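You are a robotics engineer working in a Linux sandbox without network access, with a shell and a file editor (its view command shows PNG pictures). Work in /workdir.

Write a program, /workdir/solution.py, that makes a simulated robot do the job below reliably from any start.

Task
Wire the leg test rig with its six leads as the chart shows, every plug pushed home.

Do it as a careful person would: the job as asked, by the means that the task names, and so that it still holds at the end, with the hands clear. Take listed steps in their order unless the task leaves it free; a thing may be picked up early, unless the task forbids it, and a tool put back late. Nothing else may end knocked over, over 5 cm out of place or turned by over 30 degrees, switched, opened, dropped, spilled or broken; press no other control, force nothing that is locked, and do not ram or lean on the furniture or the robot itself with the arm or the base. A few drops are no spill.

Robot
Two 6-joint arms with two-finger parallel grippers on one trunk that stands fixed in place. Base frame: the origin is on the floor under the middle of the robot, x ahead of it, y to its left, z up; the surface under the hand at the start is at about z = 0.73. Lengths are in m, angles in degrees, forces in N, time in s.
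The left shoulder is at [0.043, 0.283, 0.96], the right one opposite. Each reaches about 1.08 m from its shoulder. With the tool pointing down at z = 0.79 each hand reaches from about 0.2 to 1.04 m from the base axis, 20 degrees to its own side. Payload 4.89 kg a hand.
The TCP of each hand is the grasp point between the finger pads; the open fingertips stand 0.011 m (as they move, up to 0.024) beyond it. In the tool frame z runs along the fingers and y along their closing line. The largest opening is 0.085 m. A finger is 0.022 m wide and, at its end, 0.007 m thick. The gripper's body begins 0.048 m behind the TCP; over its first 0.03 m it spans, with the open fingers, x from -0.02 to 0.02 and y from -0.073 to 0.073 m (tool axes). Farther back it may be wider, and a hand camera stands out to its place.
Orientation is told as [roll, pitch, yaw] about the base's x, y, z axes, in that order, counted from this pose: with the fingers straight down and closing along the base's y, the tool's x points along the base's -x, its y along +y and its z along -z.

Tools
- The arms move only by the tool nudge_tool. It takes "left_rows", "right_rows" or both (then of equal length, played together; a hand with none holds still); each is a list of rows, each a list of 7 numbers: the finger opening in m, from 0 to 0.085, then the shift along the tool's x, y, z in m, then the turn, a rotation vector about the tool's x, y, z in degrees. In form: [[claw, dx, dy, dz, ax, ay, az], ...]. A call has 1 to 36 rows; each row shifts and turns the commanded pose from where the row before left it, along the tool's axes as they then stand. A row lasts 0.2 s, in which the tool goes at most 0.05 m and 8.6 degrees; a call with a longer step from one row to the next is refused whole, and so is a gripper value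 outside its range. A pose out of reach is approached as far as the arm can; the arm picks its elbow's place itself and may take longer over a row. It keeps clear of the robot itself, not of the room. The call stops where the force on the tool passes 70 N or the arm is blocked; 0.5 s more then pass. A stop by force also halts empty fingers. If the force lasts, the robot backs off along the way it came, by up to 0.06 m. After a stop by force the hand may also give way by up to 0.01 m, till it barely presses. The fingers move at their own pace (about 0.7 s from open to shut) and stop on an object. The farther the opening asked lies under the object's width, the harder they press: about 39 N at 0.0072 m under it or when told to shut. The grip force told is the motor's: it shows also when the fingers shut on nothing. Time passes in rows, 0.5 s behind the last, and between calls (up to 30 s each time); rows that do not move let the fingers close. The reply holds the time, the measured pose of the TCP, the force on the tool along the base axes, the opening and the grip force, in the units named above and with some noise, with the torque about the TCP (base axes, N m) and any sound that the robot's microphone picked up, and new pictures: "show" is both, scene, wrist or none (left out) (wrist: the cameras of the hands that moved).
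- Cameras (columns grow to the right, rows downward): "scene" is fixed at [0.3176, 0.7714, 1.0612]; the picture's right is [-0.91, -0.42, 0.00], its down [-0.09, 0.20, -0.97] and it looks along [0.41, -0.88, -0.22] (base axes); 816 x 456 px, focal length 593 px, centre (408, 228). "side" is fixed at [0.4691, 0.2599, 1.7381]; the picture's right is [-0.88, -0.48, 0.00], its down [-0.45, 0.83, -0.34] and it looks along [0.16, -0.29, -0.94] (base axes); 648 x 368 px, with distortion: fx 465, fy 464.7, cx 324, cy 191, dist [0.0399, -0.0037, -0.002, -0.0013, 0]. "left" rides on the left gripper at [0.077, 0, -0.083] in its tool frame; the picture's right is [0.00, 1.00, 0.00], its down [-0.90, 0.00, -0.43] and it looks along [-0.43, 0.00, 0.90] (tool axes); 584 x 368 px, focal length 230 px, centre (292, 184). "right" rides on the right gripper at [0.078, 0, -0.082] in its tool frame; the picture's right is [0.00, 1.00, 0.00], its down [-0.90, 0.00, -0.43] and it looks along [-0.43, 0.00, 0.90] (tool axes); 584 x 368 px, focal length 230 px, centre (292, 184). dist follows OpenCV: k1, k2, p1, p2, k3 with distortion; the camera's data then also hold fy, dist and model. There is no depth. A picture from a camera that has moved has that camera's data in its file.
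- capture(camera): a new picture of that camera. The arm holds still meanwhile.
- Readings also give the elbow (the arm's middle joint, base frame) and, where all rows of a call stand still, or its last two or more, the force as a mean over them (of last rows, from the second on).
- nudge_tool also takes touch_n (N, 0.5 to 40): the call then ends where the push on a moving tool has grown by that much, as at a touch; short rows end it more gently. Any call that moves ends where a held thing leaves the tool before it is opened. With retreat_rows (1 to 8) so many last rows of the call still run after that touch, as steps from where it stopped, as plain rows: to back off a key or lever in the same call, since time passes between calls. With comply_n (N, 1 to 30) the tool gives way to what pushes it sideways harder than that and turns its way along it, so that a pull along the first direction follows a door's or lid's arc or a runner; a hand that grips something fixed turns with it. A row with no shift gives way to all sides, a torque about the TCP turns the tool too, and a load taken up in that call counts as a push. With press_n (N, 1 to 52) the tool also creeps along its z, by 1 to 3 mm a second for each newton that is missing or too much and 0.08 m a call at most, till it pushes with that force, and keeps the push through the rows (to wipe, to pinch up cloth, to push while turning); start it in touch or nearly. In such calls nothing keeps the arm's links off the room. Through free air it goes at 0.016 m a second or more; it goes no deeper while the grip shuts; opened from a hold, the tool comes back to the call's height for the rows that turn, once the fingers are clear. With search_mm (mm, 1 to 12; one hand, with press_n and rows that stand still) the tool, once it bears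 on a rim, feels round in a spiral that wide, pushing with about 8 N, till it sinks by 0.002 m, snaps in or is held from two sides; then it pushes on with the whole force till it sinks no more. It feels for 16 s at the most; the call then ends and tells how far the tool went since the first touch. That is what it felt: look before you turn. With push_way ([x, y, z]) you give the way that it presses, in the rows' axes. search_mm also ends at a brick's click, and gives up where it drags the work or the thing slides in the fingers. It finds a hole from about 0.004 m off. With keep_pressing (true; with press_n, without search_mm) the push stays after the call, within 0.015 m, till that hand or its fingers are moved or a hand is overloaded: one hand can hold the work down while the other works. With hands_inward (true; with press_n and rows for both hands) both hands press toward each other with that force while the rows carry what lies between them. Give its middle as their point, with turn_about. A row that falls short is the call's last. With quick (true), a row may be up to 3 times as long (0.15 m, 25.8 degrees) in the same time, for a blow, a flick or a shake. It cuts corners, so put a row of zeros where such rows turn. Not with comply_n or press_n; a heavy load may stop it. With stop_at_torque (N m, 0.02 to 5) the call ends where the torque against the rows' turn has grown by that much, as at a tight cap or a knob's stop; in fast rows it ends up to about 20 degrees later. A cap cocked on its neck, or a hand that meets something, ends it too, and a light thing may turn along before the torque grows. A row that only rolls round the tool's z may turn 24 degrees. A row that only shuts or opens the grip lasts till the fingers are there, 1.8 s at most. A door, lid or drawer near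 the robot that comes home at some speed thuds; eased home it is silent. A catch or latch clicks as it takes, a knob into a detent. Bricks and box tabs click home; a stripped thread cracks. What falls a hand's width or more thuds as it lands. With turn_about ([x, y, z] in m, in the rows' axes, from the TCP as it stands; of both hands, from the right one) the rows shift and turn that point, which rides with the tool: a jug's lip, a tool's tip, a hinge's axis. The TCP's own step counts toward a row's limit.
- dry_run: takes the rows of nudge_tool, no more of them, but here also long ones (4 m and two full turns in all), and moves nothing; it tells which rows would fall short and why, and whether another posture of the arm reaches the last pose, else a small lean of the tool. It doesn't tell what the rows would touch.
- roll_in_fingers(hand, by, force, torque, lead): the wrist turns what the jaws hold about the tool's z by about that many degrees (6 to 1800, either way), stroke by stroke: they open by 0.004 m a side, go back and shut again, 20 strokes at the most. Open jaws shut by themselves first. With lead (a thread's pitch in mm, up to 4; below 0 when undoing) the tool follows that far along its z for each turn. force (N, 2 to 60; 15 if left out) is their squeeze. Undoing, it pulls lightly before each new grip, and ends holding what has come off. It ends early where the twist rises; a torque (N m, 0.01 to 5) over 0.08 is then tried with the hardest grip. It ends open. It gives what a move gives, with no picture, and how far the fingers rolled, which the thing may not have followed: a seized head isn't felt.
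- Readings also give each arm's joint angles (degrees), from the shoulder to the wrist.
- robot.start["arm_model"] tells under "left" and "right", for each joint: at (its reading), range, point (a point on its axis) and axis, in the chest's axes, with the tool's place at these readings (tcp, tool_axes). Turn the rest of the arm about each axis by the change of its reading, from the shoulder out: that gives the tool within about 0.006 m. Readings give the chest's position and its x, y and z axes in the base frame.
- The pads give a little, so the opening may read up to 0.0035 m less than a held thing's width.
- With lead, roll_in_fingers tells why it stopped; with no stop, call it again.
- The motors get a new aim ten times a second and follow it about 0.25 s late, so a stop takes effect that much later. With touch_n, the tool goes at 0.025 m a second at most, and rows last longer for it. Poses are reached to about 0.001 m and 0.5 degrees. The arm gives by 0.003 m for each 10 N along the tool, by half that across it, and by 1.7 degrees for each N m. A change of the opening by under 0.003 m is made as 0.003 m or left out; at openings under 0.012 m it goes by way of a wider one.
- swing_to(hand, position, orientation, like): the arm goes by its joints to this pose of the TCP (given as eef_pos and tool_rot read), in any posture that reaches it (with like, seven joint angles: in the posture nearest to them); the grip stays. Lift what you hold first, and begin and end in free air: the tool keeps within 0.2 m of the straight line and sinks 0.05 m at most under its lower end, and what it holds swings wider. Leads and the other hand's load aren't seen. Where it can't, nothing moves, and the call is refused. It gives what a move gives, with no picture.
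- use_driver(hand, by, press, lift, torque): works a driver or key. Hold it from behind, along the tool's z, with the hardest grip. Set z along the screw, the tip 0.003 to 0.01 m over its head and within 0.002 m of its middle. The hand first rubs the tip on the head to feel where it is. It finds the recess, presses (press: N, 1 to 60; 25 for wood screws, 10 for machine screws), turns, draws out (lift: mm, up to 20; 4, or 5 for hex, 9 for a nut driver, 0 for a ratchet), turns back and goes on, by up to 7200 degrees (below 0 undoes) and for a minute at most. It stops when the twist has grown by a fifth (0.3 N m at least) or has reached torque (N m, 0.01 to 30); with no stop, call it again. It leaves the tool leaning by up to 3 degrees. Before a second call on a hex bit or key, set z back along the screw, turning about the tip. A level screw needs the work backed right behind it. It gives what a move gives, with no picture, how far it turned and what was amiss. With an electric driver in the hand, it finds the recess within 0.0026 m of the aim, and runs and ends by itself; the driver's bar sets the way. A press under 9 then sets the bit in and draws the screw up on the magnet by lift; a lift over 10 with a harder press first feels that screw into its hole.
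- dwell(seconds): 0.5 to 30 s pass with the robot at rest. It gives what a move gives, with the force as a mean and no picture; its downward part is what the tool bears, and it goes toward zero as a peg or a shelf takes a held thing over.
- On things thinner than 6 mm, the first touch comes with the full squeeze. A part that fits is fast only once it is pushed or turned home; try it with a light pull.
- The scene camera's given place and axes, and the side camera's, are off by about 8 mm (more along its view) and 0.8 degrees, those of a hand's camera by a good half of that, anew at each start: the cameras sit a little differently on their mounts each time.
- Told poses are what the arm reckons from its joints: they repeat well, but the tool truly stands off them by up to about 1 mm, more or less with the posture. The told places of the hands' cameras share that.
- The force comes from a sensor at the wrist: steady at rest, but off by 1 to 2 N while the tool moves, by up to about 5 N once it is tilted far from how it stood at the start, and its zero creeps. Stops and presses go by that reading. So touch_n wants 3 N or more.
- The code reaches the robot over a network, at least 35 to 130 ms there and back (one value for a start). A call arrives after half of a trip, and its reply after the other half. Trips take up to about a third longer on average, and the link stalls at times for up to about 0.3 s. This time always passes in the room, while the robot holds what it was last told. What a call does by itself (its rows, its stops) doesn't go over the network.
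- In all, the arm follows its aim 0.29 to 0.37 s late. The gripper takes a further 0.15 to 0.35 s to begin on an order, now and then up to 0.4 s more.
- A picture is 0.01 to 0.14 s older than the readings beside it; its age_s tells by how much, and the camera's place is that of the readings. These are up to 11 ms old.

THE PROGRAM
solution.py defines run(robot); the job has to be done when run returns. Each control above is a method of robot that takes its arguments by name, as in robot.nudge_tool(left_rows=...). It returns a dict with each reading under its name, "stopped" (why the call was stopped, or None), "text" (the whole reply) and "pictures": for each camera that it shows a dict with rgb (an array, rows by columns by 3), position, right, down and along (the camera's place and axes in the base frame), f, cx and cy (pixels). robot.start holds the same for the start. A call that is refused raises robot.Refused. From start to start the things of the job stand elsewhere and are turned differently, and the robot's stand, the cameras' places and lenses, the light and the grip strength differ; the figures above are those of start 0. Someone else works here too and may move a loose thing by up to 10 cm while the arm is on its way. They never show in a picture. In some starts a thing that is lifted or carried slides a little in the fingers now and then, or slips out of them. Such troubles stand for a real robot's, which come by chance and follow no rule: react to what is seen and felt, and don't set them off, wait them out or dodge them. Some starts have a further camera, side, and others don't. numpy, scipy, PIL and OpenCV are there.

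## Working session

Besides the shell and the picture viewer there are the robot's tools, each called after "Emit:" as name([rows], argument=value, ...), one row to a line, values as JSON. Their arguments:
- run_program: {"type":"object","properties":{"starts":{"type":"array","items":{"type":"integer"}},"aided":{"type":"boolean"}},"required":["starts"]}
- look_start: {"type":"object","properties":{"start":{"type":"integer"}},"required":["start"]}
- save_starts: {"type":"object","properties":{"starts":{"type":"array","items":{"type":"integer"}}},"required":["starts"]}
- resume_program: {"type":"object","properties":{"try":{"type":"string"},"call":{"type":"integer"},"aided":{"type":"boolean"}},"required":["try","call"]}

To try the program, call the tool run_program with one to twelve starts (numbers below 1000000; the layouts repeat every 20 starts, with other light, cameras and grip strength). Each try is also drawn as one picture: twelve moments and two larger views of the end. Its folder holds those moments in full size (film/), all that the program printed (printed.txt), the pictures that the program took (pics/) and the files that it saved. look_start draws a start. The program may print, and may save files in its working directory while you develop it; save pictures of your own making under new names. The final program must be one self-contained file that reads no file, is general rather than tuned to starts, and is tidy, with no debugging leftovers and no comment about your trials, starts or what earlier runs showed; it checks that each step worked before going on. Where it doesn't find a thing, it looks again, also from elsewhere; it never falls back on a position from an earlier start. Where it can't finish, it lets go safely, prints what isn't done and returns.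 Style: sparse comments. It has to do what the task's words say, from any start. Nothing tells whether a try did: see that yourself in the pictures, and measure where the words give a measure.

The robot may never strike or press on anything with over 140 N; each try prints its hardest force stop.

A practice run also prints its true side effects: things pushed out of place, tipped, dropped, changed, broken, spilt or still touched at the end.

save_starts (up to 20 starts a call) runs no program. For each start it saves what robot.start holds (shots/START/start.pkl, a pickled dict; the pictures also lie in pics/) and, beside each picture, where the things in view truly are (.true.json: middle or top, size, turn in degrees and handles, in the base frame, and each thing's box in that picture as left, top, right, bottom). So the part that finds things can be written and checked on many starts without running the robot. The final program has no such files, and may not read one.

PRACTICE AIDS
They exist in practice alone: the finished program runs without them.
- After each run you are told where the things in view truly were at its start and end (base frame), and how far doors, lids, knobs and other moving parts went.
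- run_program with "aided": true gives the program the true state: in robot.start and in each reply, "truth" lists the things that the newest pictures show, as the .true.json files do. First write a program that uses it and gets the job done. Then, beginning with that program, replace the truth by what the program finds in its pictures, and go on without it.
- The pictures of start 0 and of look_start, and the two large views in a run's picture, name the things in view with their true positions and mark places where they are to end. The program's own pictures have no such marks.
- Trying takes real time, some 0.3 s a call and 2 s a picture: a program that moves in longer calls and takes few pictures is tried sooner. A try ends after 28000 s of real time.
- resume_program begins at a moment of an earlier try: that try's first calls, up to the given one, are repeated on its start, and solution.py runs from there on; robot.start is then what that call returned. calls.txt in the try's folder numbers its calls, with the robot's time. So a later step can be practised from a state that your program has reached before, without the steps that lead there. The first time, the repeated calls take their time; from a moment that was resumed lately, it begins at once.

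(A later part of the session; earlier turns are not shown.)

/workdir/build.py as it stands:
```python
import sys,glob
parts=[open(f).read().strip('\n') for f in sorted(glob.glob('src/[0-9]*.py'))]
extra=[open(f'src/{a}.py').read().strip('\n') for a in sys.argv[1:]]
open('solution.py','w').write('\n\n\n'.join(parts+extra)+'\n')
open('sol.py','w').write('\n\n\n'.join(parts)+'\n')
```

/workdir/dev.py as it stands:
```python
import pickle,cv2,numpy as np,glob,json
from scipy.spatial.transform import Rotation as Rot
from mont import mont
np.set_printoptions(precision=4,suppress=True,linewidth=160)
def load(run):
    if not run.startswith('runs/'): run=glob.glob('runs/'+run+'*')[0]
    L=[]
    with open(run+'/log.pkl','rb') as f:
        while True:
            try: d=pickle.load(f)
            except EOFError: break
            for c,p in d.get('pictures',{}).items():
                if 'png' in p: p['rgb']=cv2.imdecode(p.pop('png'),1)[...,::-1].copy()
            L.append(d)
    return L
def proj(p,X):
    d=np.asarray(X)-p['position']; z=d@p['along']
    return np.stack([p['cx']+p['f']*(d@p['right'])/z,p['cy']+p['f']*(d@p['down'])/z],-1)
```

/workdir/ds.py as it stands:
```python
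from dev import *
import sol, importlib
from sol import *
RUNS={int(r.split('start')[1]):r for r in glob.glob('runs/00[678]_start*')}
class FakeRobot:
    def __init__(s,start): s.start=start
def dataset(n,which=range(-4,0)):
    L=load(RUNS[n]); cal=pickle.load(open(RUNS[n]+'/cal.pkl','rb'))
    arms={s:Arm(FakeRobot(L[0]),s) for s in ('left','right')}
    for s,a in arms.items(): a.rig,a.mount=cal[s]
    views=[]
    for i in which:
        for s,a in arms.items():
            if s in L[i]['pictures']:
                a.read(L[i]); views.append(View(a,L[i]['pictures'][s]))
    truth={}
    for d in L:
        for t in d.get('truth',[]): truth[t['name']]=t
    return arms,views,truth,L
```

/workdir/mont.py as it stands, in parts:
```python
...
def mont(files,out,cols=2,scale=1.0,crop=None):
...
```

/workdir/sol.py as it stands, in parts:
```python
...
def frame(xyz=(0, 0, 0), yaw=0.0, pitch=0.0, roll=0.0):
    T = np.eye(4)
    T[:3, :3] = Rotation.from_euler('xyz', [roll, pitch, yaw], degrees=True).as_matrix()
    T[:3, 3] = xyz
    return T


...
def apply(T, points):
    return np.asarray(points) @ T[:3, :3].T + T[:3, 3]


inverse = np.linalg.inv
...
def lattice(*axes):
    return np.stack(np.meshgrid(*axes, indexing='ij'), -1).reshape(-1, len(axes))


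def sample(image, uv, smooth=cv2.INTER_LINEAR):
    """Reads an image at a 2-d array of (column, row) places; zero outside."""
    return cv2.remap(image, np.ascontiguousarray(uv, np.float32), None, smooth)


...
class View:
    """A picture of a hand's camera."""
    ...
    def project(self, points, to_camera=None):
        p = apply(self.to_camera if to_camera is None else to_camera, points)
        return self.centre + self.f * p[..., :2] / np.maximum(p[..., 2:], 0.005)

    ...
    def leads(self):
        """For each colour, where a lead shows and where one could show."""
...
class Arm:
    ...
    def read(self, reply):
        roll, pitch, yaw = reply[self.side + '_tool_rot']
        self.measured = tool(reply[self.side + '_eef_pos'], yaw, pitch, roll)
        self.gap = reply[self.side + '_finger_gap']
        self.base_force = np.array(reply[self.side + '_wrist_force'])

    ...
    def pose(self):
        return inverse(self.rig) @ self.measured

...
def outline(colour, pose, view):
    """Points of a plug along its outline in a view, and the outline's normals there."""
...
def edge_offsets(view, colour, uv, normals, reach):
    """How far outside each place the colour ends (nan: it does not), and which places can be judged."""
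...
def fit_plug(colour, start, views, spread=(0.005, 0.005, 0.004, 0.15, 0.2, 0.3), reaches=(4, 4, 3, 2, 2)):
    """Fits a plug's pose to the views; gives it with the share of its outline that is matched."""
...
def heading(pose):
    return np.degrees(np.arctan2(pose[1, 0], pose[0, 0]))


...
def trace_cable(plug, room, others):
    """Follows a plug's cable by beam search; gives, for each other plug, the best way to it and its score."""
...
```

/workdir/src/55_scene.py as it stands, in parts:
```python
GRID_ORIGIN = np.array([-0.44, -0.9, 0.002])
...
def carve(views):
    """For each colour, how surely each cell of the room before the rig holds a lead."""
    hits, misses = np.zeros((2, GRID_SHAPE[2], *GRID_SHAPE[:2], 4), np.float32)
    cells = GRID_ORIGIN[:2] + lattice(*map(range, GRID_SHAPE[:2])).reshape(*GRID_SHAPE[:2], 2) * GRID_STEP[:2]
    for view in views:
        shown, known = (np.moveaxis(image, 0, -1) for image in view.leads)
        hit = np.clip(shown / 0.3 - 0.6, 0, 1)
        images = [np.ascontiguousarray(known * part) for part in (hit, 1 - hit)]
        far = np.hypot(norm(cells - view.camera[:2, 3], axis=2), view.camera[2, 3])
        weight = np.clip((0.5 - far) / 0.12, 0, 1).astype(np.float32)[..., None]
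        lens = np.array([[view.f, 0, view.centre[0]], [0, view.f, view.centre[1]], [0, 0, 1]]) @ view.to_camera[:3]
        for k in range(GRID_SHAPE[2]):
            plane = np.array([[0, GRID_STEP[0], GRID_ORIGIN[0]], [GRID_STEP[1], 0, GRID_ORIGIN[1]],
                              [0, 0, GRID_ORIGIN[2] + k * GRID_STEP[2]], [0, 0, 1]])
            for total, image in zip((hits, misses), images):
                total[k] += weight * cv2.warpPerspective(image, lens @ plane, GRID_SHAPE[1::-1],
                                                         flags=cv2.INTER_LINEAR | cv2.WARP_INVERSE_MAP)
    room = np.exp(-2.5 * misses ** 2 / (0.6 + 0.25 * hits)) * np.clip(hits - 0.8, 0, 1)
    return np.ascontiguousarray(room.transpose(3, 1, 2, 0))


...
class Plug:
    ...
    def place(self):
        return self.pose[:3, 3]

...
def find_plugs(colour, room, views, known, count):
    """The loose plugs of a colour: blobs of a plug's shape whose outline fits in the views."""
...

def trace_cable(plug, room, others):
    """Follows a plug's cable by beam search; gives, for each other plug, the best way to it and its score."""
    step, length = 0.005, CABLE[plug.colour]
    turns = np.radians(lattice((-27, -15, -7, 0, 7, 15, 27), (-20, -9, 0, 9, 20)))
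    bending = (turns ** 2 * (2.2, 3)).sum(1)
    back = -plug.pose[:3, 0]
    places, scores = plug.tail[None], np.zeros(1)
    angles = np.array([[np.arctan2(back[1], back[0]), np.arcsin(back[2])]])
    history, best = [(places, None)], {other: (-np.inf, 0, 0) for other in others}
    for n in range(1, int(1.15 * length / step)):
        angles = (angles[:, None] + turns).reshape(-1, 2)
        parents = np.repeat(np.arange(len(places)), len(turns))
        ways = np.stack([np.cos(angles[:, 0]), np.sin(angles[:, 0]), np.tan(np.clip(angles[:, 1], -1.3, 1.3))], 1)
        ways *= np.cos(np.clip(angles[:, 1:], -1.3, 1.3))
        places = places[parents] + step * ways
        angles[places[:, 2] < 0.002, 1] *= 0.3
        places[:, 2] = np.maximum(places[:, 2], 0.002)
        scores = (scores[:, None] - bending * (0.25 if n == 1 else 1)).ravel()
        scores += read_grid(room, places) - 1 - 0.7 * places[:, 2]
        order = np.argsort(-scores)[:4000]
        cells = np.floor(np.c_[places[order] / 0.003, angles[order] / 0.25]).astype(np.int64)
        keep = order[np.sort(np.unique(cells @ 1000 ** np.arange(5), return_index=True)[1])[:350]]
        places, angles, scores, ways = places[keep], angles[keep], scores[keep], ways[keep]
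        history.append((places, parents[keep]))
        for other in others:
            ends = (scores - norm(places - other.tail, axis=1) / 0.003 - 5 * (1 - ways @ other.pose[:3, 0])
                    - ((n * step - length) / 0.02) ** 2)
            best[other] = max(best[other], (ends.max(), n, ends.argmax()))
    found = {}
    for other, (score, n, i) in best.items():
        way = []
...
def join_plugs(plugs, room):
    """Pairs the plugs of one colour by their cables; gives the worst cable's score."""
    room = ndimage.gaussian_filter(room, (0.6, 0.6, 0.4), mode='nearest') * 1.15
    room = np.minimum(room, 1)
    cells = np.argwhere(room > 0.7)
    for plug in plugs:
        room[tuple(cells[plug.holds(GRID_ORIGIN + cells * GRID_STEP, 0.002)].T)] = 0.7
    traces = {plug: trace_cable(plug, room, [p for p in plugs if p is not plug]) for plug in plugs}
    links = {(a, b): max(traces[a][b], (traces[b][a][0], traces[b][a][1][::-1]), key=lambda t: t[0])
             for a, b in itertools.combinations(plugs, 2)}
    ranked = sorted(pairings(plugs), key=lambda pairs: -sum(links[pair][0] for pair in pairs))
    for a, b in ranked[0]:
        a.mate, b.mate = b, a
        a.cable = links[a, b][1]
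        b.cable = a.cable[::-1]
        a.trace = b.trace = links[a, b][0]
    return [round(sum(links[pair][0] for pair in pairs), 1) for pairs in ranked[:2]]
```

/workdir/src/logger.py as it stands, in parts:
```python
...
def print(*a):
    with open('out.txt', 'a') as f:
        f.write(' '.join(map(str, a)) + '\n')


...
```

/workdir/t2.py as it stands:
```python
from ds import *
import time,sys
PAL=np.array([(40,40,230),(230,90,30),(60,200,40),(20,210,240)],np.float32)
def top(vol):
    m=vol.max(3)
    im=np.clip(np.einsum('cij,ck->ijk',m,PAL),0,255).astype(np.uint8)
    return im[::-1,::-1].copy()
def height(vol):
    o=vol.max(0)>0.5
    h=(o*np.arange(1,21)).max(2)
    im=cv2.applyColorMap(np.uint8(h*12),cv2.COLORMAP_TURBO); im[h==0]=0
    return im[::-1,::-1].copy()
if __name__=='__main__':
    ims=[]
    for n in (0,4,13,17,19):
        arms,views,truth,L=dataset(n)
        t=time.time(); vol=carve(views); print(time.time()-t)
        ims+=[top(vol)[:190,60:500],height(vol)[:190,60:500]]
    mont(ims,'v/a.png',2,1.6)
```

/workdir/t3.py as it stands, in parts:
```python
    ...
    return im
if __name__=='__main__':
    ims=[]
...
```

View /workdir/v/a.png

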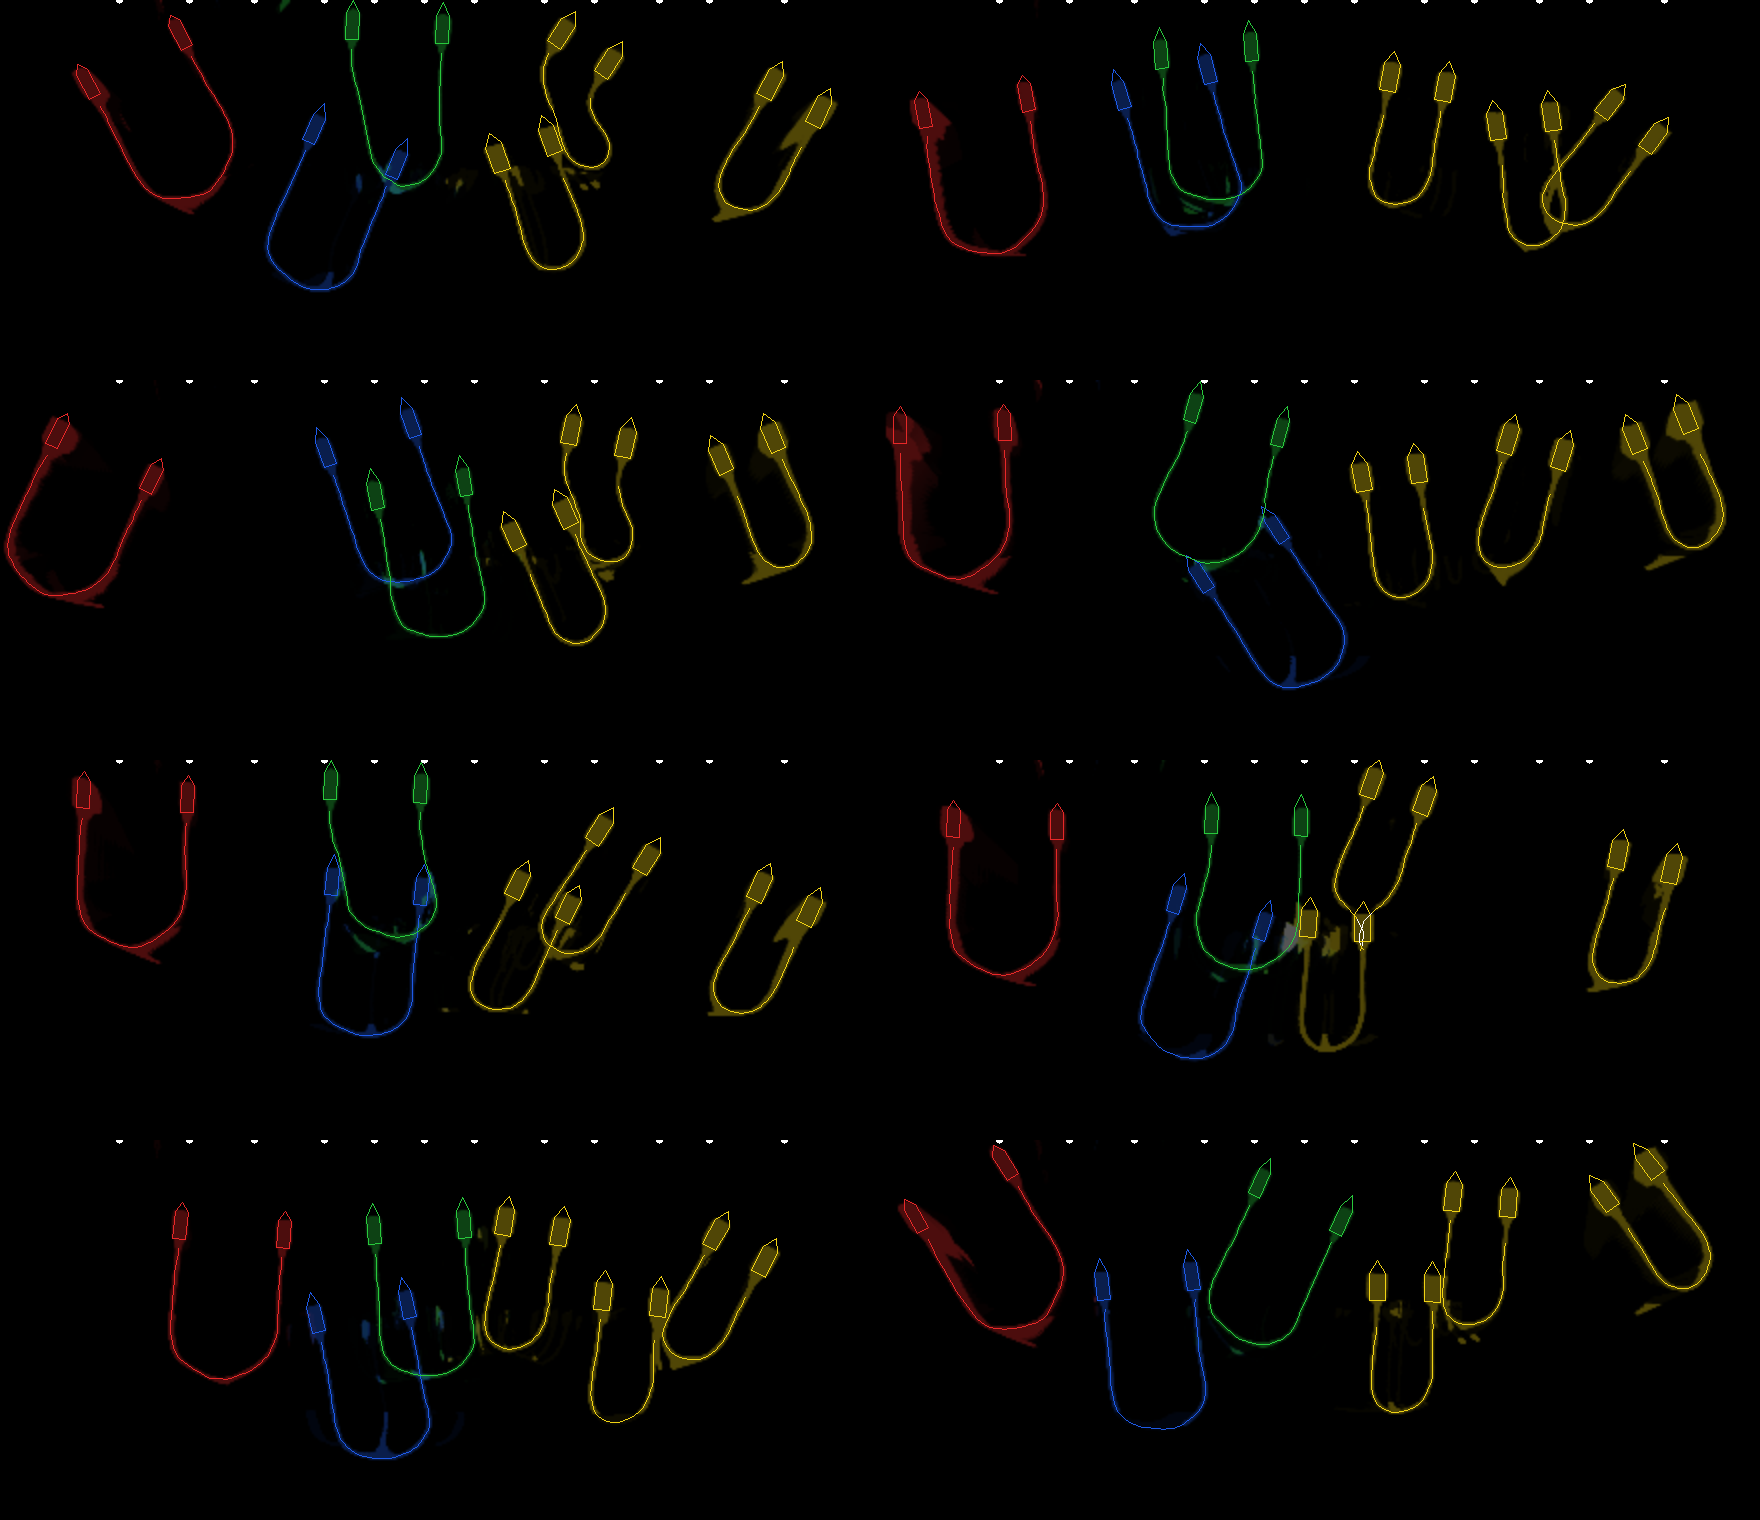

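```bash
cd /workdir && sed -i 's/^CABLE = .*/CABLE = (0.315, 0.315, 0.315, 0.225)/' src/55_scene.py && python3 build.py && python3 - <<'EOF'
from t3 import *
arms,views,truth,L=dataset(14)
vol=carve(views); ps=find_plugs(3,vol[3],views,[],6)
print(join_plugs(ps,vol[3]))
for p in ps: print(p.place,p.match,p.trace,p.mate.place,len(p.cable))
p=min(ps,key=lambda p:p.place[0]); 
for v in views:
    print(v.arm.side,v.camera[:3,3], )
y=p.place[1]
ix=int((p.place[0]-0.06-GRID_ORIGIN[0])/0.002); iy=int((y-GRID_ORIGIN[1])/0.002)
print(vol[3][ix,iy-6:iy+7,:5].T.round(2))
for v in views:
    P=lattice([p.place[0]-0.06],y+np.arange(-6,7)*.002,[.002])
    print(sample(v.leads[0][3],v.project(P[None]))[0].round(2),sample(v.leads[1][3],v.project(P[None]))[0].min())
EOF
```

```text
[np.float64(-68.8), np.float64(-69.8)]
[-0.1105 -0.6726  0.007 ] 0.8578680203045685 -4.616967448851224 [-0.0963 -0.6189  0.0068] 48
[-0.0963 -0.6189  0.0068] 0.7878787878787878 -4.616967448851224 [-0.1105 -0.6726  0.007 ] 48
[-0.1648 -0.3094  0.0075] 0.7849056603773585 -41.30223969733564 [-0.042  -0.4253  0.0063] 37
[-0.0249 -0.3723  0.0065] 0.7747747747747747 -22.880259115411878 [-0.1692 -0.3638  0.0065] 35
[-0.042  -0.4253  0.0063] 0.7711442786069652 -41.30223969733564 [-0.1648 -0.3094  0.0075] 37
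[-0.1692 -0.3638  0.0065] 0.6337579617834395 -22.880259115411878 [-0.0249 -0.3723  0.0065] 35
left [-0.1194 -0.063   0.2615]
right [-0.117  -0.4207  0.2495]
left [-0.1192 -0.2426  0.2615]
right [-0.1172 -0.6011  0.2493]
left [-0.2807 -0.2029  0.2572]
right [-0.2757 -0.5605  0.2471]
left [-0.2614 -0.1022  0.2682]
right [-0.2608 -0.4602  0.2553]
[[0.   0.   0.   0.   0.   0.11 1.   1.   0.02 0.   0.   0.   0.  ]
 [0.   0.   0.   0.   0.   0.   0.35 1.   0.   0.   0.   0.   0.  ]
 [0.   0.   0.   0.   0.   0.   0.   0.   0.   0.   0.   0.   0.  ]
 [0.   0.   0.   0.   0.   0.   0.   0.   0.   0.   0.   0.   0.  ]
 [0.   0.   0.   0.   0.   0.   0.   0.   0.   0.   0.   0.   0.  ]]
[0. 0. 0. 0. 0. 0. 0. 0. 0. 0. 0. 0. 0.] 0.0
[0. 0. 0. 0. 0. 0. 0. 0. 0. 0. 0. 0. 0.] 0.0
[0. 0. 0. 0. 0. 0. 0. 0. 0. 0. 0. 0. 0.] 0.0
[0. 0. 0. 0. 0. 0. 0. 0. 0. 0. 0. 0. 0.] 0.0
[ 0.    0.   -0.    0.02  0.2   0.52  0.95  0.74  0.25  0.05  0.01  0.    0.  ] 1.0
[0.   0.   0.   0.06 0.02 0.39 0.63 0.74 0.86 0.2  0.   0.   0.01] 1.0
[0.   0.01 0.   0.03 0.17 0.46 0.91 0.76 0.2  0.01 0.03 0.03 0.01] 1.0
[0.   0.01 0.03 0.07 0.13 0.44 0.6  0.85 0.55 0.09 0.11 0.04 0.02] 1.0
```

```bash
cd /workdir && python3 - <<'EOF'
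s=open('src/55_scene.py').read()
s=s.replace("""    room = ndimage.gaussian_filter(room, (0.6, 0.6, 0.4), mode='nearest') * 1.15
    room = np.minimum(room, 1)
""","""    room = ndimage.gaussian_filter(room, (0.7, 0.7, 0.45), mode='nearest')
    room = np.minimum(2.2 * room, 0.9) + 0.1 * room
""")
s=s.replace("""        hit = np.clip(shown / 0.3 - 0.6, 0, 1)
""","""        hit = np.clip(shown / 0.3 - 0.6, 0, 1)
""")
s=s.replace("cells = np.floor(np.c_[places[order] / 0.003, angles[order] / 0.25]).astype(np.int64)","cells = np.floor(np.c_[places[order] / (0.003, 0.003, 0.005), angles[order] / (0.25, 0.4)]).astype(np.int64)")
s=s.replace("order = np.argsort(-scores)[:4000]","order = np.argsort(-scores)[:6000]").replace("[:350]]","[:500]]")
open('src/55_scene.py','w').write(s)
EOF
python3 build.py; python3 t3.py 0 4 13 17 19 14 9 15 1 2 3 5 6 7 8 10 11 12 16 18 | sed 's/match.* L / /'
```

```text
0 t 2.4 2.5 12  [315, 310, 310, 235, 235, 235] sc [ -4.2  -3.7  -5.7 -14.9 -59.9]
4 t 2.5 2.8 12  [315, 310, 310, 235, 235, 235] sc [ -3.4  -4.5  -6.1 -10.3 -17.7]
13 t 2.5 2.6 12  [315, 310, 310, 235, 240, 240] sc [ -3.3  -4.5  -5.7 -13.9 -46.1]
17 t 2.4 2.5 12  [315, 310, 310, 235, 235, 235] sc [ -2.8  -3.7  -8.9 -10.4 -60.7]
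19 t 2.3 2.6 12  [315, 310, 310, 235, 235, 235] sc [ -3.7  -4.2  -8.4 -11.2 -49.4]
14 t 3.0 2.6 12  [315, 310, 315, 235, 180, 180] sc [ -3.   -8.4  -6.1 -64.6 -65.4]
9 t 2.8 2.7 12  [315, 310, 310, 235, 235, 235] sc [ -3.4  -3.9  -5.2 -16.6 -48.8]
15 t 3.0 2.6 12  [315, 310, 310, 235, 235, 235] sc [ -3.3 -12.4  -5.3 -13.5 -53.4]
1 t 2.6 2.6 12  [315, 310, 310, 235, 235, 235] sc [ -3.2  -4.5  -6.9 -10.8 -73.3]
2 t 2.8 2.7 12  [315, 310, 310, 235, 235, 235] sc [-13.8  -6.6  -4.8 -15.5 -54.6]
3 t 2.2 2.6 12  [315, 310, 310, 235, 235, 235] sc [ -3.4  -3.6  -4.6 -18.7 -71.8]
5 t 2.5 2.5 12  [315, 310, 310, 235, 235, 235] sc [ -3.6  -3.8  -6.1 -11.1 -55.6]
6 t 2.4 2.7 12  [315, 310, 310, 235, 235, 235] sc [-12.8  -4.3  -5.6 -15.6 -70.5]
7 t 2.3 2.5 12  [315, 310, 310, 235, 235, 235] sc [-20.5  -4.2  -6.9 -10.8 -67.1]
8 t 2.0 2.5 12  [315, 310, 310, 235, 235, 235] sc [ -4.5  -5.4  -5.2 -11.2 -51.3]
10 t 2.4 2.6 12  [315, 310, 310, 240, 235, 235] sc [ -3.  -14.7  -5.9 -19.1 -54.8]
11 t 2.5 2.8 12  [315, 310, 310, 235, 235, 235] sc [ -3.2  -3.7  -5.  -12.5 -67.1]
12 t 2.7 2.5 12  [315, 310, 310, 235, 235, 235] sc [-24.6  -3.9  -4.8 -10.7 -81.5]
16 t 2.4 3.0 12  [315, 310, 310, 235, 235, 235] sc [-19.1  -4.   -6.4 -11.5 -32.3]
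18 t 2.4 2.8 12  [315, 310, 310, 235, 235, 235] sc [ -4.2  -4.1  -5.3 -11.  -57.9]
```

```bash
cd /workdir && sed -i 's/np.clip(hits - 0.8, 0, 1)/np.clip(hits - 0.8, 0.22, 1)/; s/^CABLE = .*/CABLE = (0.315, 0.312, 0.312, 0.235)/' src/55_scene.py && python3 build.py; python3 t3.py 14 12 7 16 4 15 10 2 | sed 's/match.* L / /'
```

```text
14 t 3.1 3.0 12  [315, 310, 310, 235, 195, 195] sc [ -3.   -7.4  -6.3 -69.  -70. ]
12 t 2.8 2.8 12  [315, 310, 310, 235, 235, 235] sc [-21.7  -3.8  -4.7 -10.3 -80.1]
7 t 2.5 2.6 12  [310, 310, 310, 235, 235, 235] sc [-18.2  -4.2  -5.7 -10.  -70.8]
16 t 2.5 2.7 12  [315, 310, 310, 235, 235, 235] sc [-17.1  -4.   -5.9 -10.8 -31.9]
4 t 2.5 2.7 12  [315, 310, 310, 235, 235, 235] sc [ -3.4  -4.4  -5.8  -9.6 -15.2]
15 t 2.7 2.8 12  [315, 310, 310, 235, 235, 235] sc [ -3.5 -10.8  -5.2 -12.8 -52.9]
10 t 2.6 2.9 12  [315, 310, 310, 240, 235, 235] sc [ -3.  -13.3  -5.5 -17.  -52.7]
2 t 2.7 2.7 12  [315, 310, 310, 235, 235, 235] sc [-12.6  -5.   -4.8 -13.9 -53. ]
```

View /workdir/v/a.png

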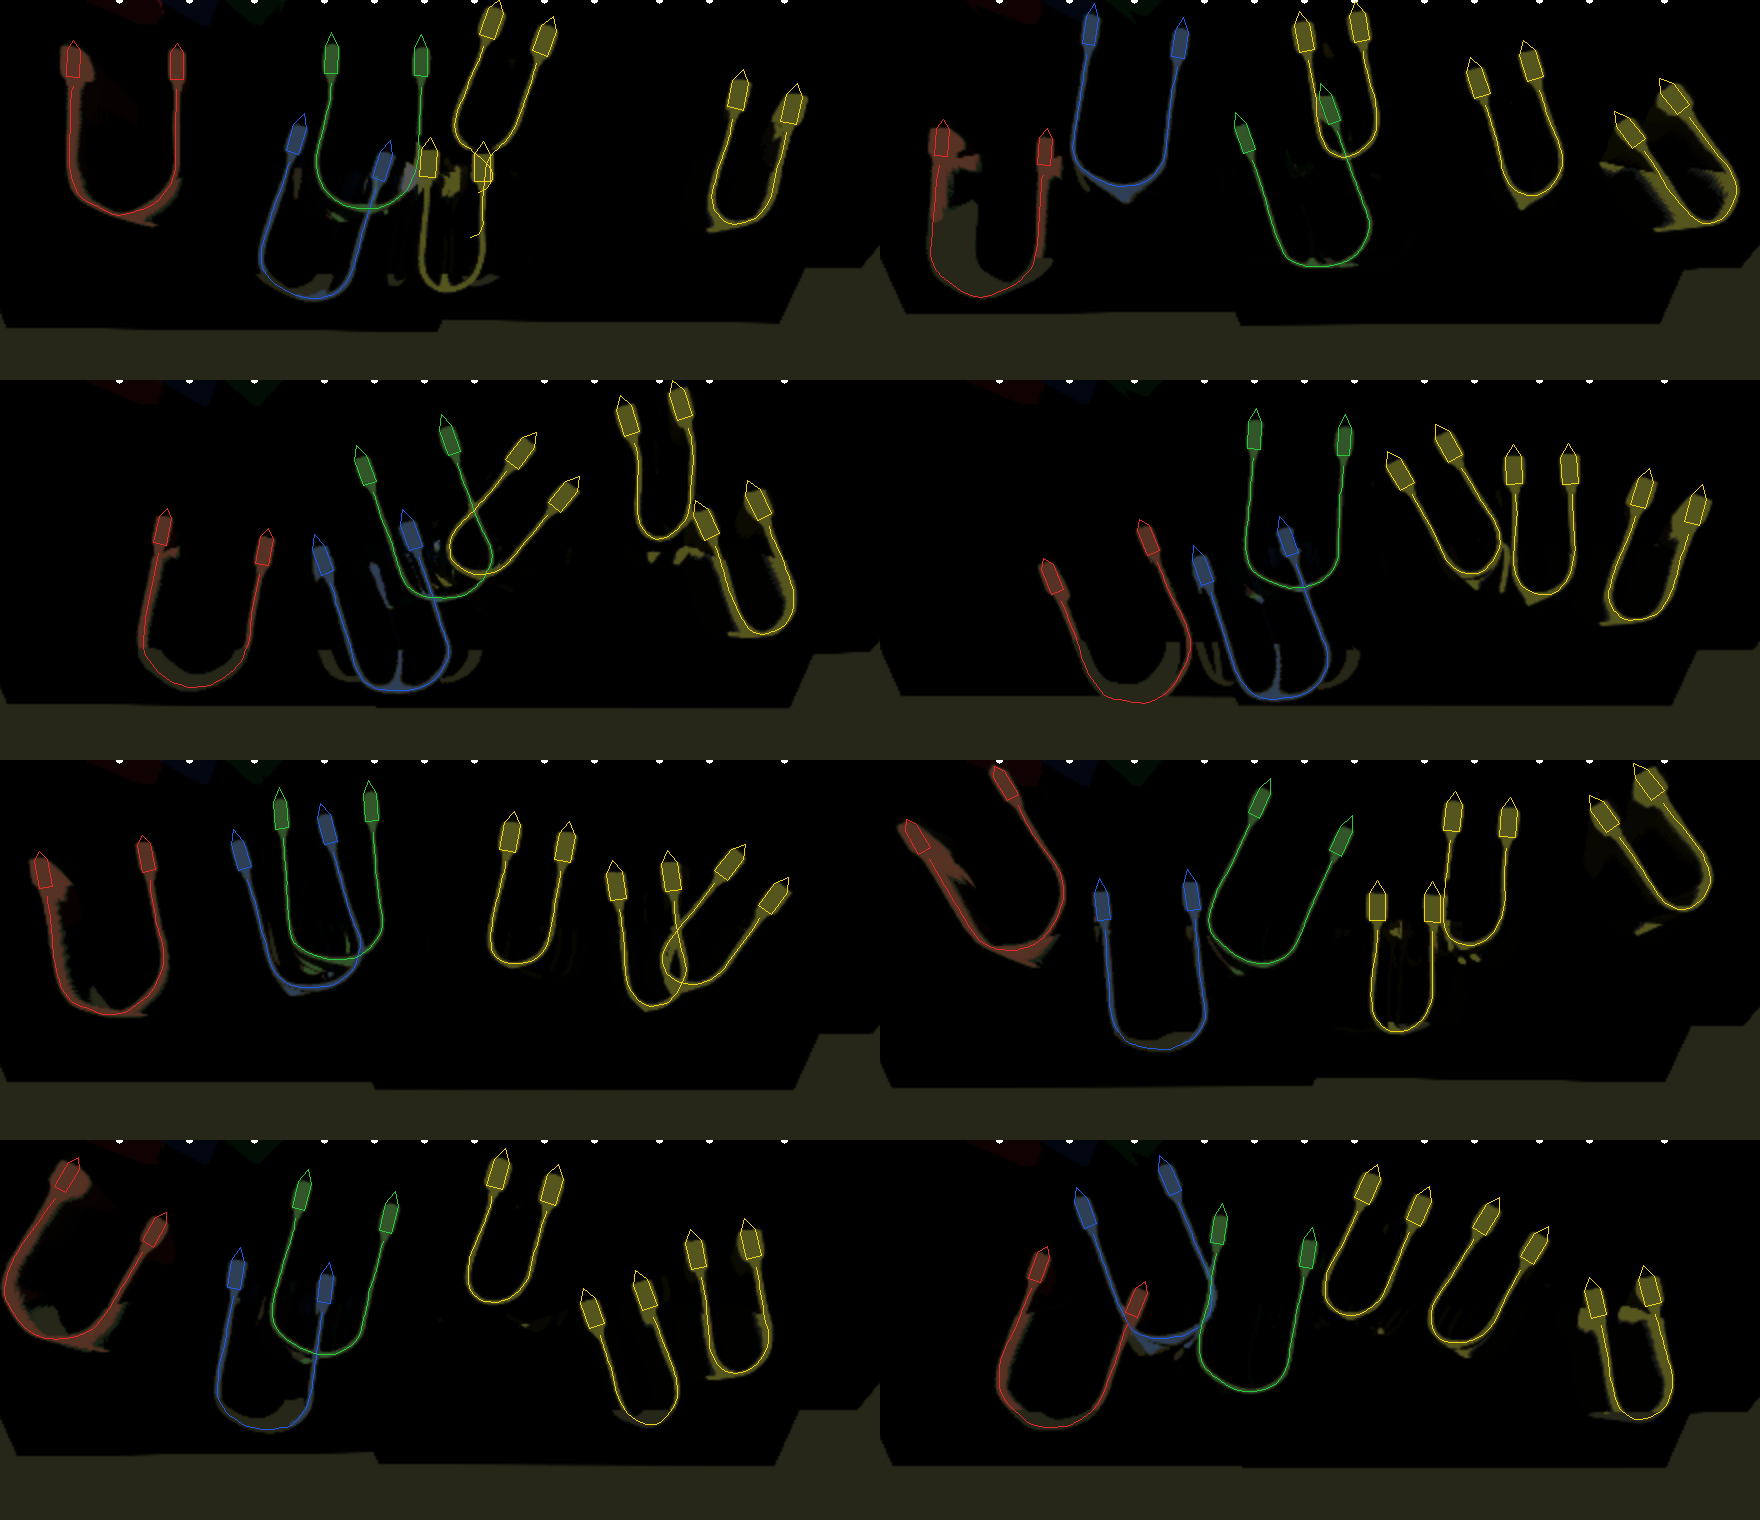

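```bash
cd /workdir && python3 - <<'EOF'
from t3 import *
arms,views,truth,L=dataset(14)
vol=carve(views); ps=find_plugs(3,vol[3],views,[],6)
room = ndimage.gaussian_filter(vol[3], (0.7, 0.7, 0.45), mode='nearest')
room = np.minimum(2.2 * room, 0.9) + 0.1 * room
for p in ps:
    print(p.place,Rotation.from_matrix(p.pose[:3,:3]).as_euler('xyz',degrees=True))
    tr=trace_cable(p,room,[q for q in ps if q is not p])
    print('   ',[round(v[0],1) for v in tr.values()])
EOF
```

```text
[-0.1105 -0.6726  0.007 ] [ -0.2044  -1.3835 -11.8628]
    [np.float64(-3.5), np.float64(-104.5), np.float64(-88.6), np.float64(-70.4), np.float64(-86.2)]
[-0.0963 -0.6189  0.0068] [  0.5963  -1.146  -11.4569]
    [np.float64(-3.9), np.float64(-118.1), np.float64(-107.2), np.float64(-89.0), np.float64(-100.2)]
[-0.1648 -0.3094  0.0075] [-4.3559 -1.3299 -3.5332]
    [np.float64(-103.6), np.float64(-86.9), np.float64(-43.6), np.float64(-41.6), np.float64(-3.5)]
[-0.0249 -0.3723  0.0065] [ -2.19     0.886  -18.6363]
    [np.float64(-117.4), np.float64(-103.0), np.float64(-36.6), np.float64(-61.6), np.float64(-23.0)]
[-0.042  -0.4253  0.0063] [ -0.2702  -1.1793 -20.1329]
    [np.float64(-118.8), np.float64(-104.7), np.float64(-38.7), np.float64(-73.8), np.float64(-29.4)]
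[-0.1692 -0.3638  0.0065] [-5.9479  0.9449 -0.5728]
    [np.float64(-122.0), np.float64(-104.9), np.float64(-3.6), np.float64(-46.7), np.float64(-51.7)]
```

```bash
cd /workdir && python3 - <<'EOF'
s=open('src/55_scene.py').read()
a=s.index("        order = np.argsort(-scores)[:6000]"); b=s.index("        places, angles, scores, ways = places[keep]")
s=s[:a]+"""        keep = np.argsort(-scores)[:(scores > scores.max() - 10).sum()]
        keep = keep[rank_in_cell(np.c_[places[keep] / (0.003, 0.003, 0.005), angles[keep] / (0.25, 0.4)]) == 0]
        keep = keep[rank_in_cell(places[keep, :2] / 0.008) < 25][:500]
"""+s[b:]
s=s.replace("def trace_cable(",'''def rank_in_cell(places):
    """For each place, how many earlier ones lie in the same unit cell."""
    cells = np.floor(places).astype(np.int64) @ 1000 ** np.arange(places.shape[1])
    order = np.argsort(cells, kind='stable')
    ranks = np.empty(len(cells), int)
    ranks[order] = np.arange(len(cells)) - np.searchsorted(cells[order], cells[order])
    return ranks


def trace_cable(''')
s=s.replace("lattice((-27, -15, -7, 0, 7, 15, 27), (-20, -9, 0, 9, 20))","lattice((-42, -27, -15, -7, 0, 7, 15, 27, 42), (-20, -9, 0, 9, 20))")
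open('src/55_scene.py','w').write(s)
EOF
python3 build.py; python3 t3.py 14 12 7 16 4 15 10 2 0 13 19 9| sed 's/match.* L / /'
```

```text
14 t 3.2 5.7 12  [315, 310, 310, 235, 235, 240] sc [ -3.   -7.4  -6.3 -15.1 -62.3]
12 t 2.6 5.3 12  [315, 310, 310, 235, 235, 235] sc [-21.7  -3.8  -4.7 -10.3 -79.1]
7 t 2.9 5.3 12  [315, 310, 310, 235, 235, 235] sc [-18.6  -4.2  -5.7 -10.  -58.2]
16 t 2.6 5.8 12  [315, 310, 310, 235, 235, 235] sc [-17.1  -4.   -5.9 -10.8 -24. ]
4 t 2.4 5.0 12  [315, 310, 310, 235, 235, 235] sc [ -3.4  -4.4  -5.8  -9.9 -15. ]
15 t 2.4 5.0 12  [315, 310, 310, 235, 235, 235] sc [ -3.5 -10.8  -5.2 -12.8 -52.4]
10 t 2.5 5.8 12  [315, 310, 310, 240, 235, 235] sc [ -3.  -13.3  -5.5 -17.  -52.2]
2 t 2.7 5.0 12  [315, 310, 310, 235, 235, 235] sc [-12.6  -5.   -4.8 -13.9 -52.5]
0 t 2.2 4.6 12  [315, 310, 310, 235, 235, 235] sc [ -4.2  -3.6  -5.2 -14.3 -57.9]
13 t 1.8 4.5 12  [315, 310, 310, 235, 240, 240] sc [ -3.3  -4.4  -5.7 -12.6 -45.1]
19 t 1.9 4.5 12  [315, 310, 315, 235, 235, 235] sc [ -3.9  -3.9  -8.6 -10.4 -51.3]
9 t 2.0 4.8 12  [315, 310, 310, 235, 235, 235] sc [ -3.4  -3.8  -5.  -14.6 -47.9]
```

```bash
cd /workdir
python3 - <<'EOF'
from ds import *
L=load('004')
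for i in range(6,20):
    d=L[i]; print(i,d.get('tag'),d['stopped'],np.round(d['right_eef_pos'],4),d['right_wrist_force'],d['right_finger_gap'],[k for k in d if 'left' not in k and 'right' not in k and k not in ('clock','text','stopped','pictures','truth','tag','chest position','chest axes')])
print([d['text'] for d in L if 'snap' in d.get('text','')][0])
print({d['stopped'] for r in ('003','004','005') for d in load(r) if 'stopped' in d})
s=pickle.load(open('shots/0/start.pkl','rb'))
print([(j['at'],j['range']) for j in s['arm_model']['left']['joints']] if 'joints' in s['arm_model']['left'] else s['arm_model']['left'])
EOF
```

```text
6 pre None [ 0.7711 -0.0541  0.7926] [0.9, 0.5, 0.8] 0.016 []
7 touch stopped in row 6 (right hand): the force on the tool changed by as much as was asked; the commanded pose now lies on the row's line, as far along as the tool got [ 0.7783 -0.0547  0.7929] [0.3, 0.4, 2.2] 0.016 []
8 push None [ 0.7782 -0.0546  0.7929] [-2.4, -0.9, 3.7] 0.016 []
9 push None [ 0.7794 -0.0551  0.793 ] [-2.9, -0.7, 3.9] 0.016 []
10 push None [ 0.7805 -0.0549  0.7931] [-5.7, -1.1, 4.4] 0.016 []
11 push None [ 0.7824 -0.055   0.7931] [-2.7, -0.4, 3.8] 0.016 []
12 push None [ 0.7834 -0.0548  0.7932] [-6.2, -0.8, 4.6] 0.016 []
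13 push None [ 0.7838 -0.0548  0.7932] [-7.9, -1.3, 4.7] 0.016 []
14 push None [ 0.7847 -0.0546  0.7932] [-11.7, -2.8, 5.5] 0.016 []
15 push None [ 0.7852 -0.0549  0.7932] [-14.2, -2.2, 5.2] 0.016 []
16 push None [ 0.7888 -0.055   0.793 ] [-6.5, -0.3, 4.7] 0.016 ['heard']
17 push None [ 0.7893 -0.0549  0.793 ] [-11.3, -2.0, 5.8] 0.016 []
18 look None [ 0.7893 -0.0549  0.793 ] [-11.1, -2.3, 5.9] 0.016 []
19 open None [ 0.7893 -0.055   0.793 ] [0.5, 1.4, 0.8] 0.028 []
clock: 23.8
left_eef_pos: [0.511, 0.2299, 1.1064]
left_tool_rot: [0.0, 0.0, 0.0]
left_wrist_force: [0.4, -0.2, -0.3]
left_mean force: [0.31, -0.09, -0.06]
left_moment: [0.03, 0.04, 0.01]
left_finger_gap: 0.0852
left_grip_force: 0.1
left_joint angles: [7.0, -2.6, 0.0, 97.9, 95.3, 90.0, 6.9]
left_elbow: [0.04, 0.415, 1.3852]
right_eef_pos: [0.7888, -0.055, 0.793]
right_tool_rot: [0.1, -19.8, 0.0]
right_wrist_force: [-6.5, -0.3, 4.7]
right_mean force: [-8.8, -1.49, 4.77]
right_moment: [-0.26, 0.19, -0.13]
right_finger_gap: 0.016
right_grip_force: 38.6
right_joint angles: [19.0, 50.5, 0.0, 77.7, 147.0, 96.2, 17.9]
right_elbow: [0.368, -0.307, 1.231]
right joints allow a turn about the tool's z of: [150.0, -190.0]
chest position: [-0.0002, -0.0, 0.9602]
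chest axes: [[1.0, 0.0, 0.0003], [0.0, 1.0, 0.0], [-0.0003, 0.0, 1.0]]
heard: snap
{None, 'stopped in row 2 (right hand): it sank and bears again, or is held from two sides; the commanded pose is now the measured one', "stopped in row 5 (left hand): the force on the tool changed by as much as was asked; the commanded pose now lies on the row's line, as far along as the tool got", 'stopped in row 2 (left hand): it sank and bears again, or is held from two sides; the commanded pose is now the measured one', "stopped in row 6 (left hand): the force on the tool changed by as much as was asked; the commanded pose now lies on the row's line, as far along as the tool got", "stopped in row 5 (right hand): the force on the tool changed by as much as was asked; the commanded pose now lies on the row's line, as far along as the tool got", "stopped in row 6 (right hand): the force on the tool changed by as much as was asked; the commanded pose now lies on the row's line, as far along as the tool got", 'stopped in row 3 (right hand): the force on the tool passed its limit at 70 N (the readings are from after the stop); the commanded pose is now the measured one', "stopped in row 2 (right hand): the force on the tool changed by as much as was asked; the commanded pose now lies on the row's line, as far along as the tool got"}
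{'at': [6.97, -2.62, 0.0, 97.93, 95.3, 89.99, 6.93], 'range': [[-170.0, 170.0], [-95.0, 112.0], [0.0, 0.0], [2.0, 164.0], [-66.0, 273.0], [-170.0, 170.0], [-175.0, 175.0]], 'point': [[0.06, 0.42, 0.0], [0.0433, 0.283, 0.0], [0.0433, 0.283, 0.0], [0.0399, 0.4154, 0.4246], [0.4273, 0.3681, 0.3883], [0.4119, 0.242, 0.3883], [0.5111, 0.2298, 0.2883]], 'axis': [[0.0, 0.0, -1.0], [0.1213, 0.9926, 0.0], [0.0, 0.0, 0.0], [0.1213, 0.9926, 0.0], [-0.1213, -0.9926, 0.0], [0.9926, -0.1213, -0.0001], [0.0001, 0.0002, 1.0]], 'slides': [False, False, False, False, False, False, False], 'tcp': [0.5111, 0.2298, 0.1463], 'tool_axes': [[-1.0, 0.0006, 0.0001], [0.0006, 1.0, -0.0002], [-0.0001, -0.0002, -1.0]]}
```

```bash
cd /workdir && cat > t4.py <<'EOF'
from ds import *
arms,_,_,_=dataset(0)
for r in ('003','004','005'):
    L=load(r)
    for i,d in enumerate(L):
        if d.get('tag') in ('shut','lift','pre'):
            s='left' if 'left' in d['pictures'] else 'right'
            a=arms[s]; a.read(d); v=View(a,d['pictures'][s]); v.free[:]=True
            if d['tag']=='shut':
                c=int(np.argmax([sample(v.colours[k],v.project(apply(a.pose,[[(0,0,.02),(0.003,0,.02)]]))).sum() for k in range(4)]))
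                tip=apply(a.pose,(0,0,0.0195))
                held=inverse(a.pose)@frame((tip[0],tip[1],0.0065),heading(a.pose@np.diag([-1,1,-1,1])))
                p,m=fit_plug(c,a.pose@held,[v],spread=(.005,.002,.0002,.002,.002,.002)); held=inverse(a.pose)@p
            p,m=fit_plug(c,a.pose@held,[v],spread=(.004,.001,.004,.005,.15,.005))
            e=inverse(a.pose@held)@p
            print(r,i,d['tag'],c,'m %.2f'%m,(held[:3,3]*1000).round(1),(e[:3,3]*1000).round(1),np.degrees(Rotation.from_matrix(e[:3,:3]).as_rotvec()).round(1))
EOF
python3 t4.py
```

```text
003 8 shut 0 m 0.84 [ 0.2 -0.3 20.9] [ 0.2  0.  -0.3] [ 0.  -0.8 -0.1]
003 9 lift 0 m 0.80 [ 0.2 -0.3 20.9] [ 0.9  0.2 -0.6] [ 0.  -0.9 -0. ]
003 10 pre 0 m 0.63 [ 0.2 -0.3 20.9] [ 1.2 -0.2 -0.9] [-0.  -1.9  0. ]
003 18 shut 0 m 0.81 [ 0.2 -0.2 20.7] [-0.   0.  -0.2] [-0.  -3.1 -0. ]
003 19 lift 0 m 0.76 [ 0.2 -0.2 20.7] [ 0.6  0.  -1.2] [-0.   0.9 -0. ]
003 20 pre 0 m 0.71 [ 0.2 -0.2 20.7] [ 1.2 -0.3 -1.5] [-0.  -1.5 -0. ]
003 28 shut 1 m 0.76 [-0.7 -0.9 20.6] [ 1.2  0.  -1.8] [ 0. -4. -0.]
003 29 lift 1 m 0.78 [-0.7 -0.9 20.6] [ 1.6 -0.1 -1.4] [ 0.  -2.4 -0. ]
003 30 pre 1 m 0.76 [-0.7 -0.9 20.6] [ 0.7  0.3 -1.5] [-0.  -1.9  0. ]
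003 38 shut 1 m 0.63 [-2.3 -1.  21.8] [-0.2 -0.1 -0.3] [ 0.  -4.2 -0.1]
003 39 lift 1 m 0.72 [-2.3 -1.  21.8] [ 1.5  0.1 -1.8] [ 0.  -3.1 -0. ]
003 40 pre 1 m 0.84 [-2.3 -1.  21.8] [-0.1  0.5 -2.3] [-0.  -1.7 -0. ]
003 49 shut 3 m 0.32 [ 0.3  0.5 33.5] [-1.2  0.3  3.8] [-0.   0.8 -0. ]
003 50 lift 3 m 0.26 [ 0.3  0.5 33.5] [-2.3  0.7 -3.7] [-0.  -1.8 -0. ]
003 51 pre 3 m 0.00 [ 0.3  0.5 33.5] [0. 0. 0.] [-0. -0. -0.]
003 59 shut 3 m 0.55 [ 0.9  1.  21.1] [-1.6  0.1  2.2] [ 0.  -0.3 -0. ]
003 60 lift 3 m 0.69 [ 0.9  1.  21.1] [ 1.4 -0.2 -1.2] [ 0.   1.9 -0. ]
003 61 pre 3 m 0.22 [ 0.9  1.  21.1] [-0.9  0.1 -0.2] [ 0.   4.4 -0. ]
004 3 shut 3 m 0.47 [ 2.5  0.6 21.9] [-1.7  0.3  1.5] [-0.   3.8 -0. ]Traceback (most recent call last):
  File "/workdir/t4.py", line 8, in <module>
    a=arms[s]; a.read(d); v=View(a,d['pictures'][s]); v.free[:]=True
                                   ~~~~~~~~~~~~~^^^
KeyError: 'right'
```

```bash
cd /workdir && cat > t4.py <<'EOF'
from ds import *
arms,_,_,_=dataset(0)
def overlay(v,c,p,S=6,half=(28,45)):
    u=np.int32(v.project(apply(p,(-.005,0,0))))
    sl=np.s_[u[1]-half[1]:u[1]+half[1],u[0]-half[0]:u[0]+half[0]]
    out=[]
    for src in (v.rgb[...,::-1],np.uint8(255*np.stack([v.leads[0][c]]*3,-1))):
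        im=cv2.resize(src[sl],None,fx=S,fy=S,interpolation=cv2.INTER_CUBIC)
        pts,n=outline(c,p,v); uv=v.project(apply(p,pts)); off,val=edge_offsets(v,c,uv,n,3)
        for q,nn,o in zip(uv,n,off):
            a=(q-u+half+0.5)*S
            cv2.circle(im,tuple(np.int32(a).tolist()),1,(255,0,255),-1)
            if np.isfinite(o): cv2.circle(im,tuple(np.int32(a+o*nn*S).tolist()),1,(0,255,0),-1)
        out.append(im[::-1,::-1])
    return np.vstack(out)
if __name__=='__main__':
  ims=[]
  for r,idx in (('003',(8,28,29,38,59,60)),('004',(3,6))):
    L=load(r)
    for i in idx:
            d=L[i]
            s='left' if 'left' in d['pictures'] else 'right'
            a=arms[s]; a.read(d); v=View(a,d['pictures'][s]); v.free[:]=True
            if d['tag']=='shut':
                c=int(np.argmax([sample(v.colours[k],v.project(apply(a.pose,[[(0,0,.02),(0.003,0,.02)]]))).sum() for k in range(4)]))
                tip=apply(a.pose,(0,0,0.0195))
                held=inverse(a.pose)@frame((tip[0],tip[1],0.0065),heading(a.pose@np.diag([-1,1,-1,1])))
                p,m=fit_plug(c,a.pose@held,[v],spread=(.005,.002,.0002,.002,.002,.002)); held=inverse(a.pose)@p
            ims.append(overlay(v,c,a.pose@held,S=4))
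  mont(ims,'v/a.png',8)
EOF
python3 t4.py
```

```text
(no output)
```

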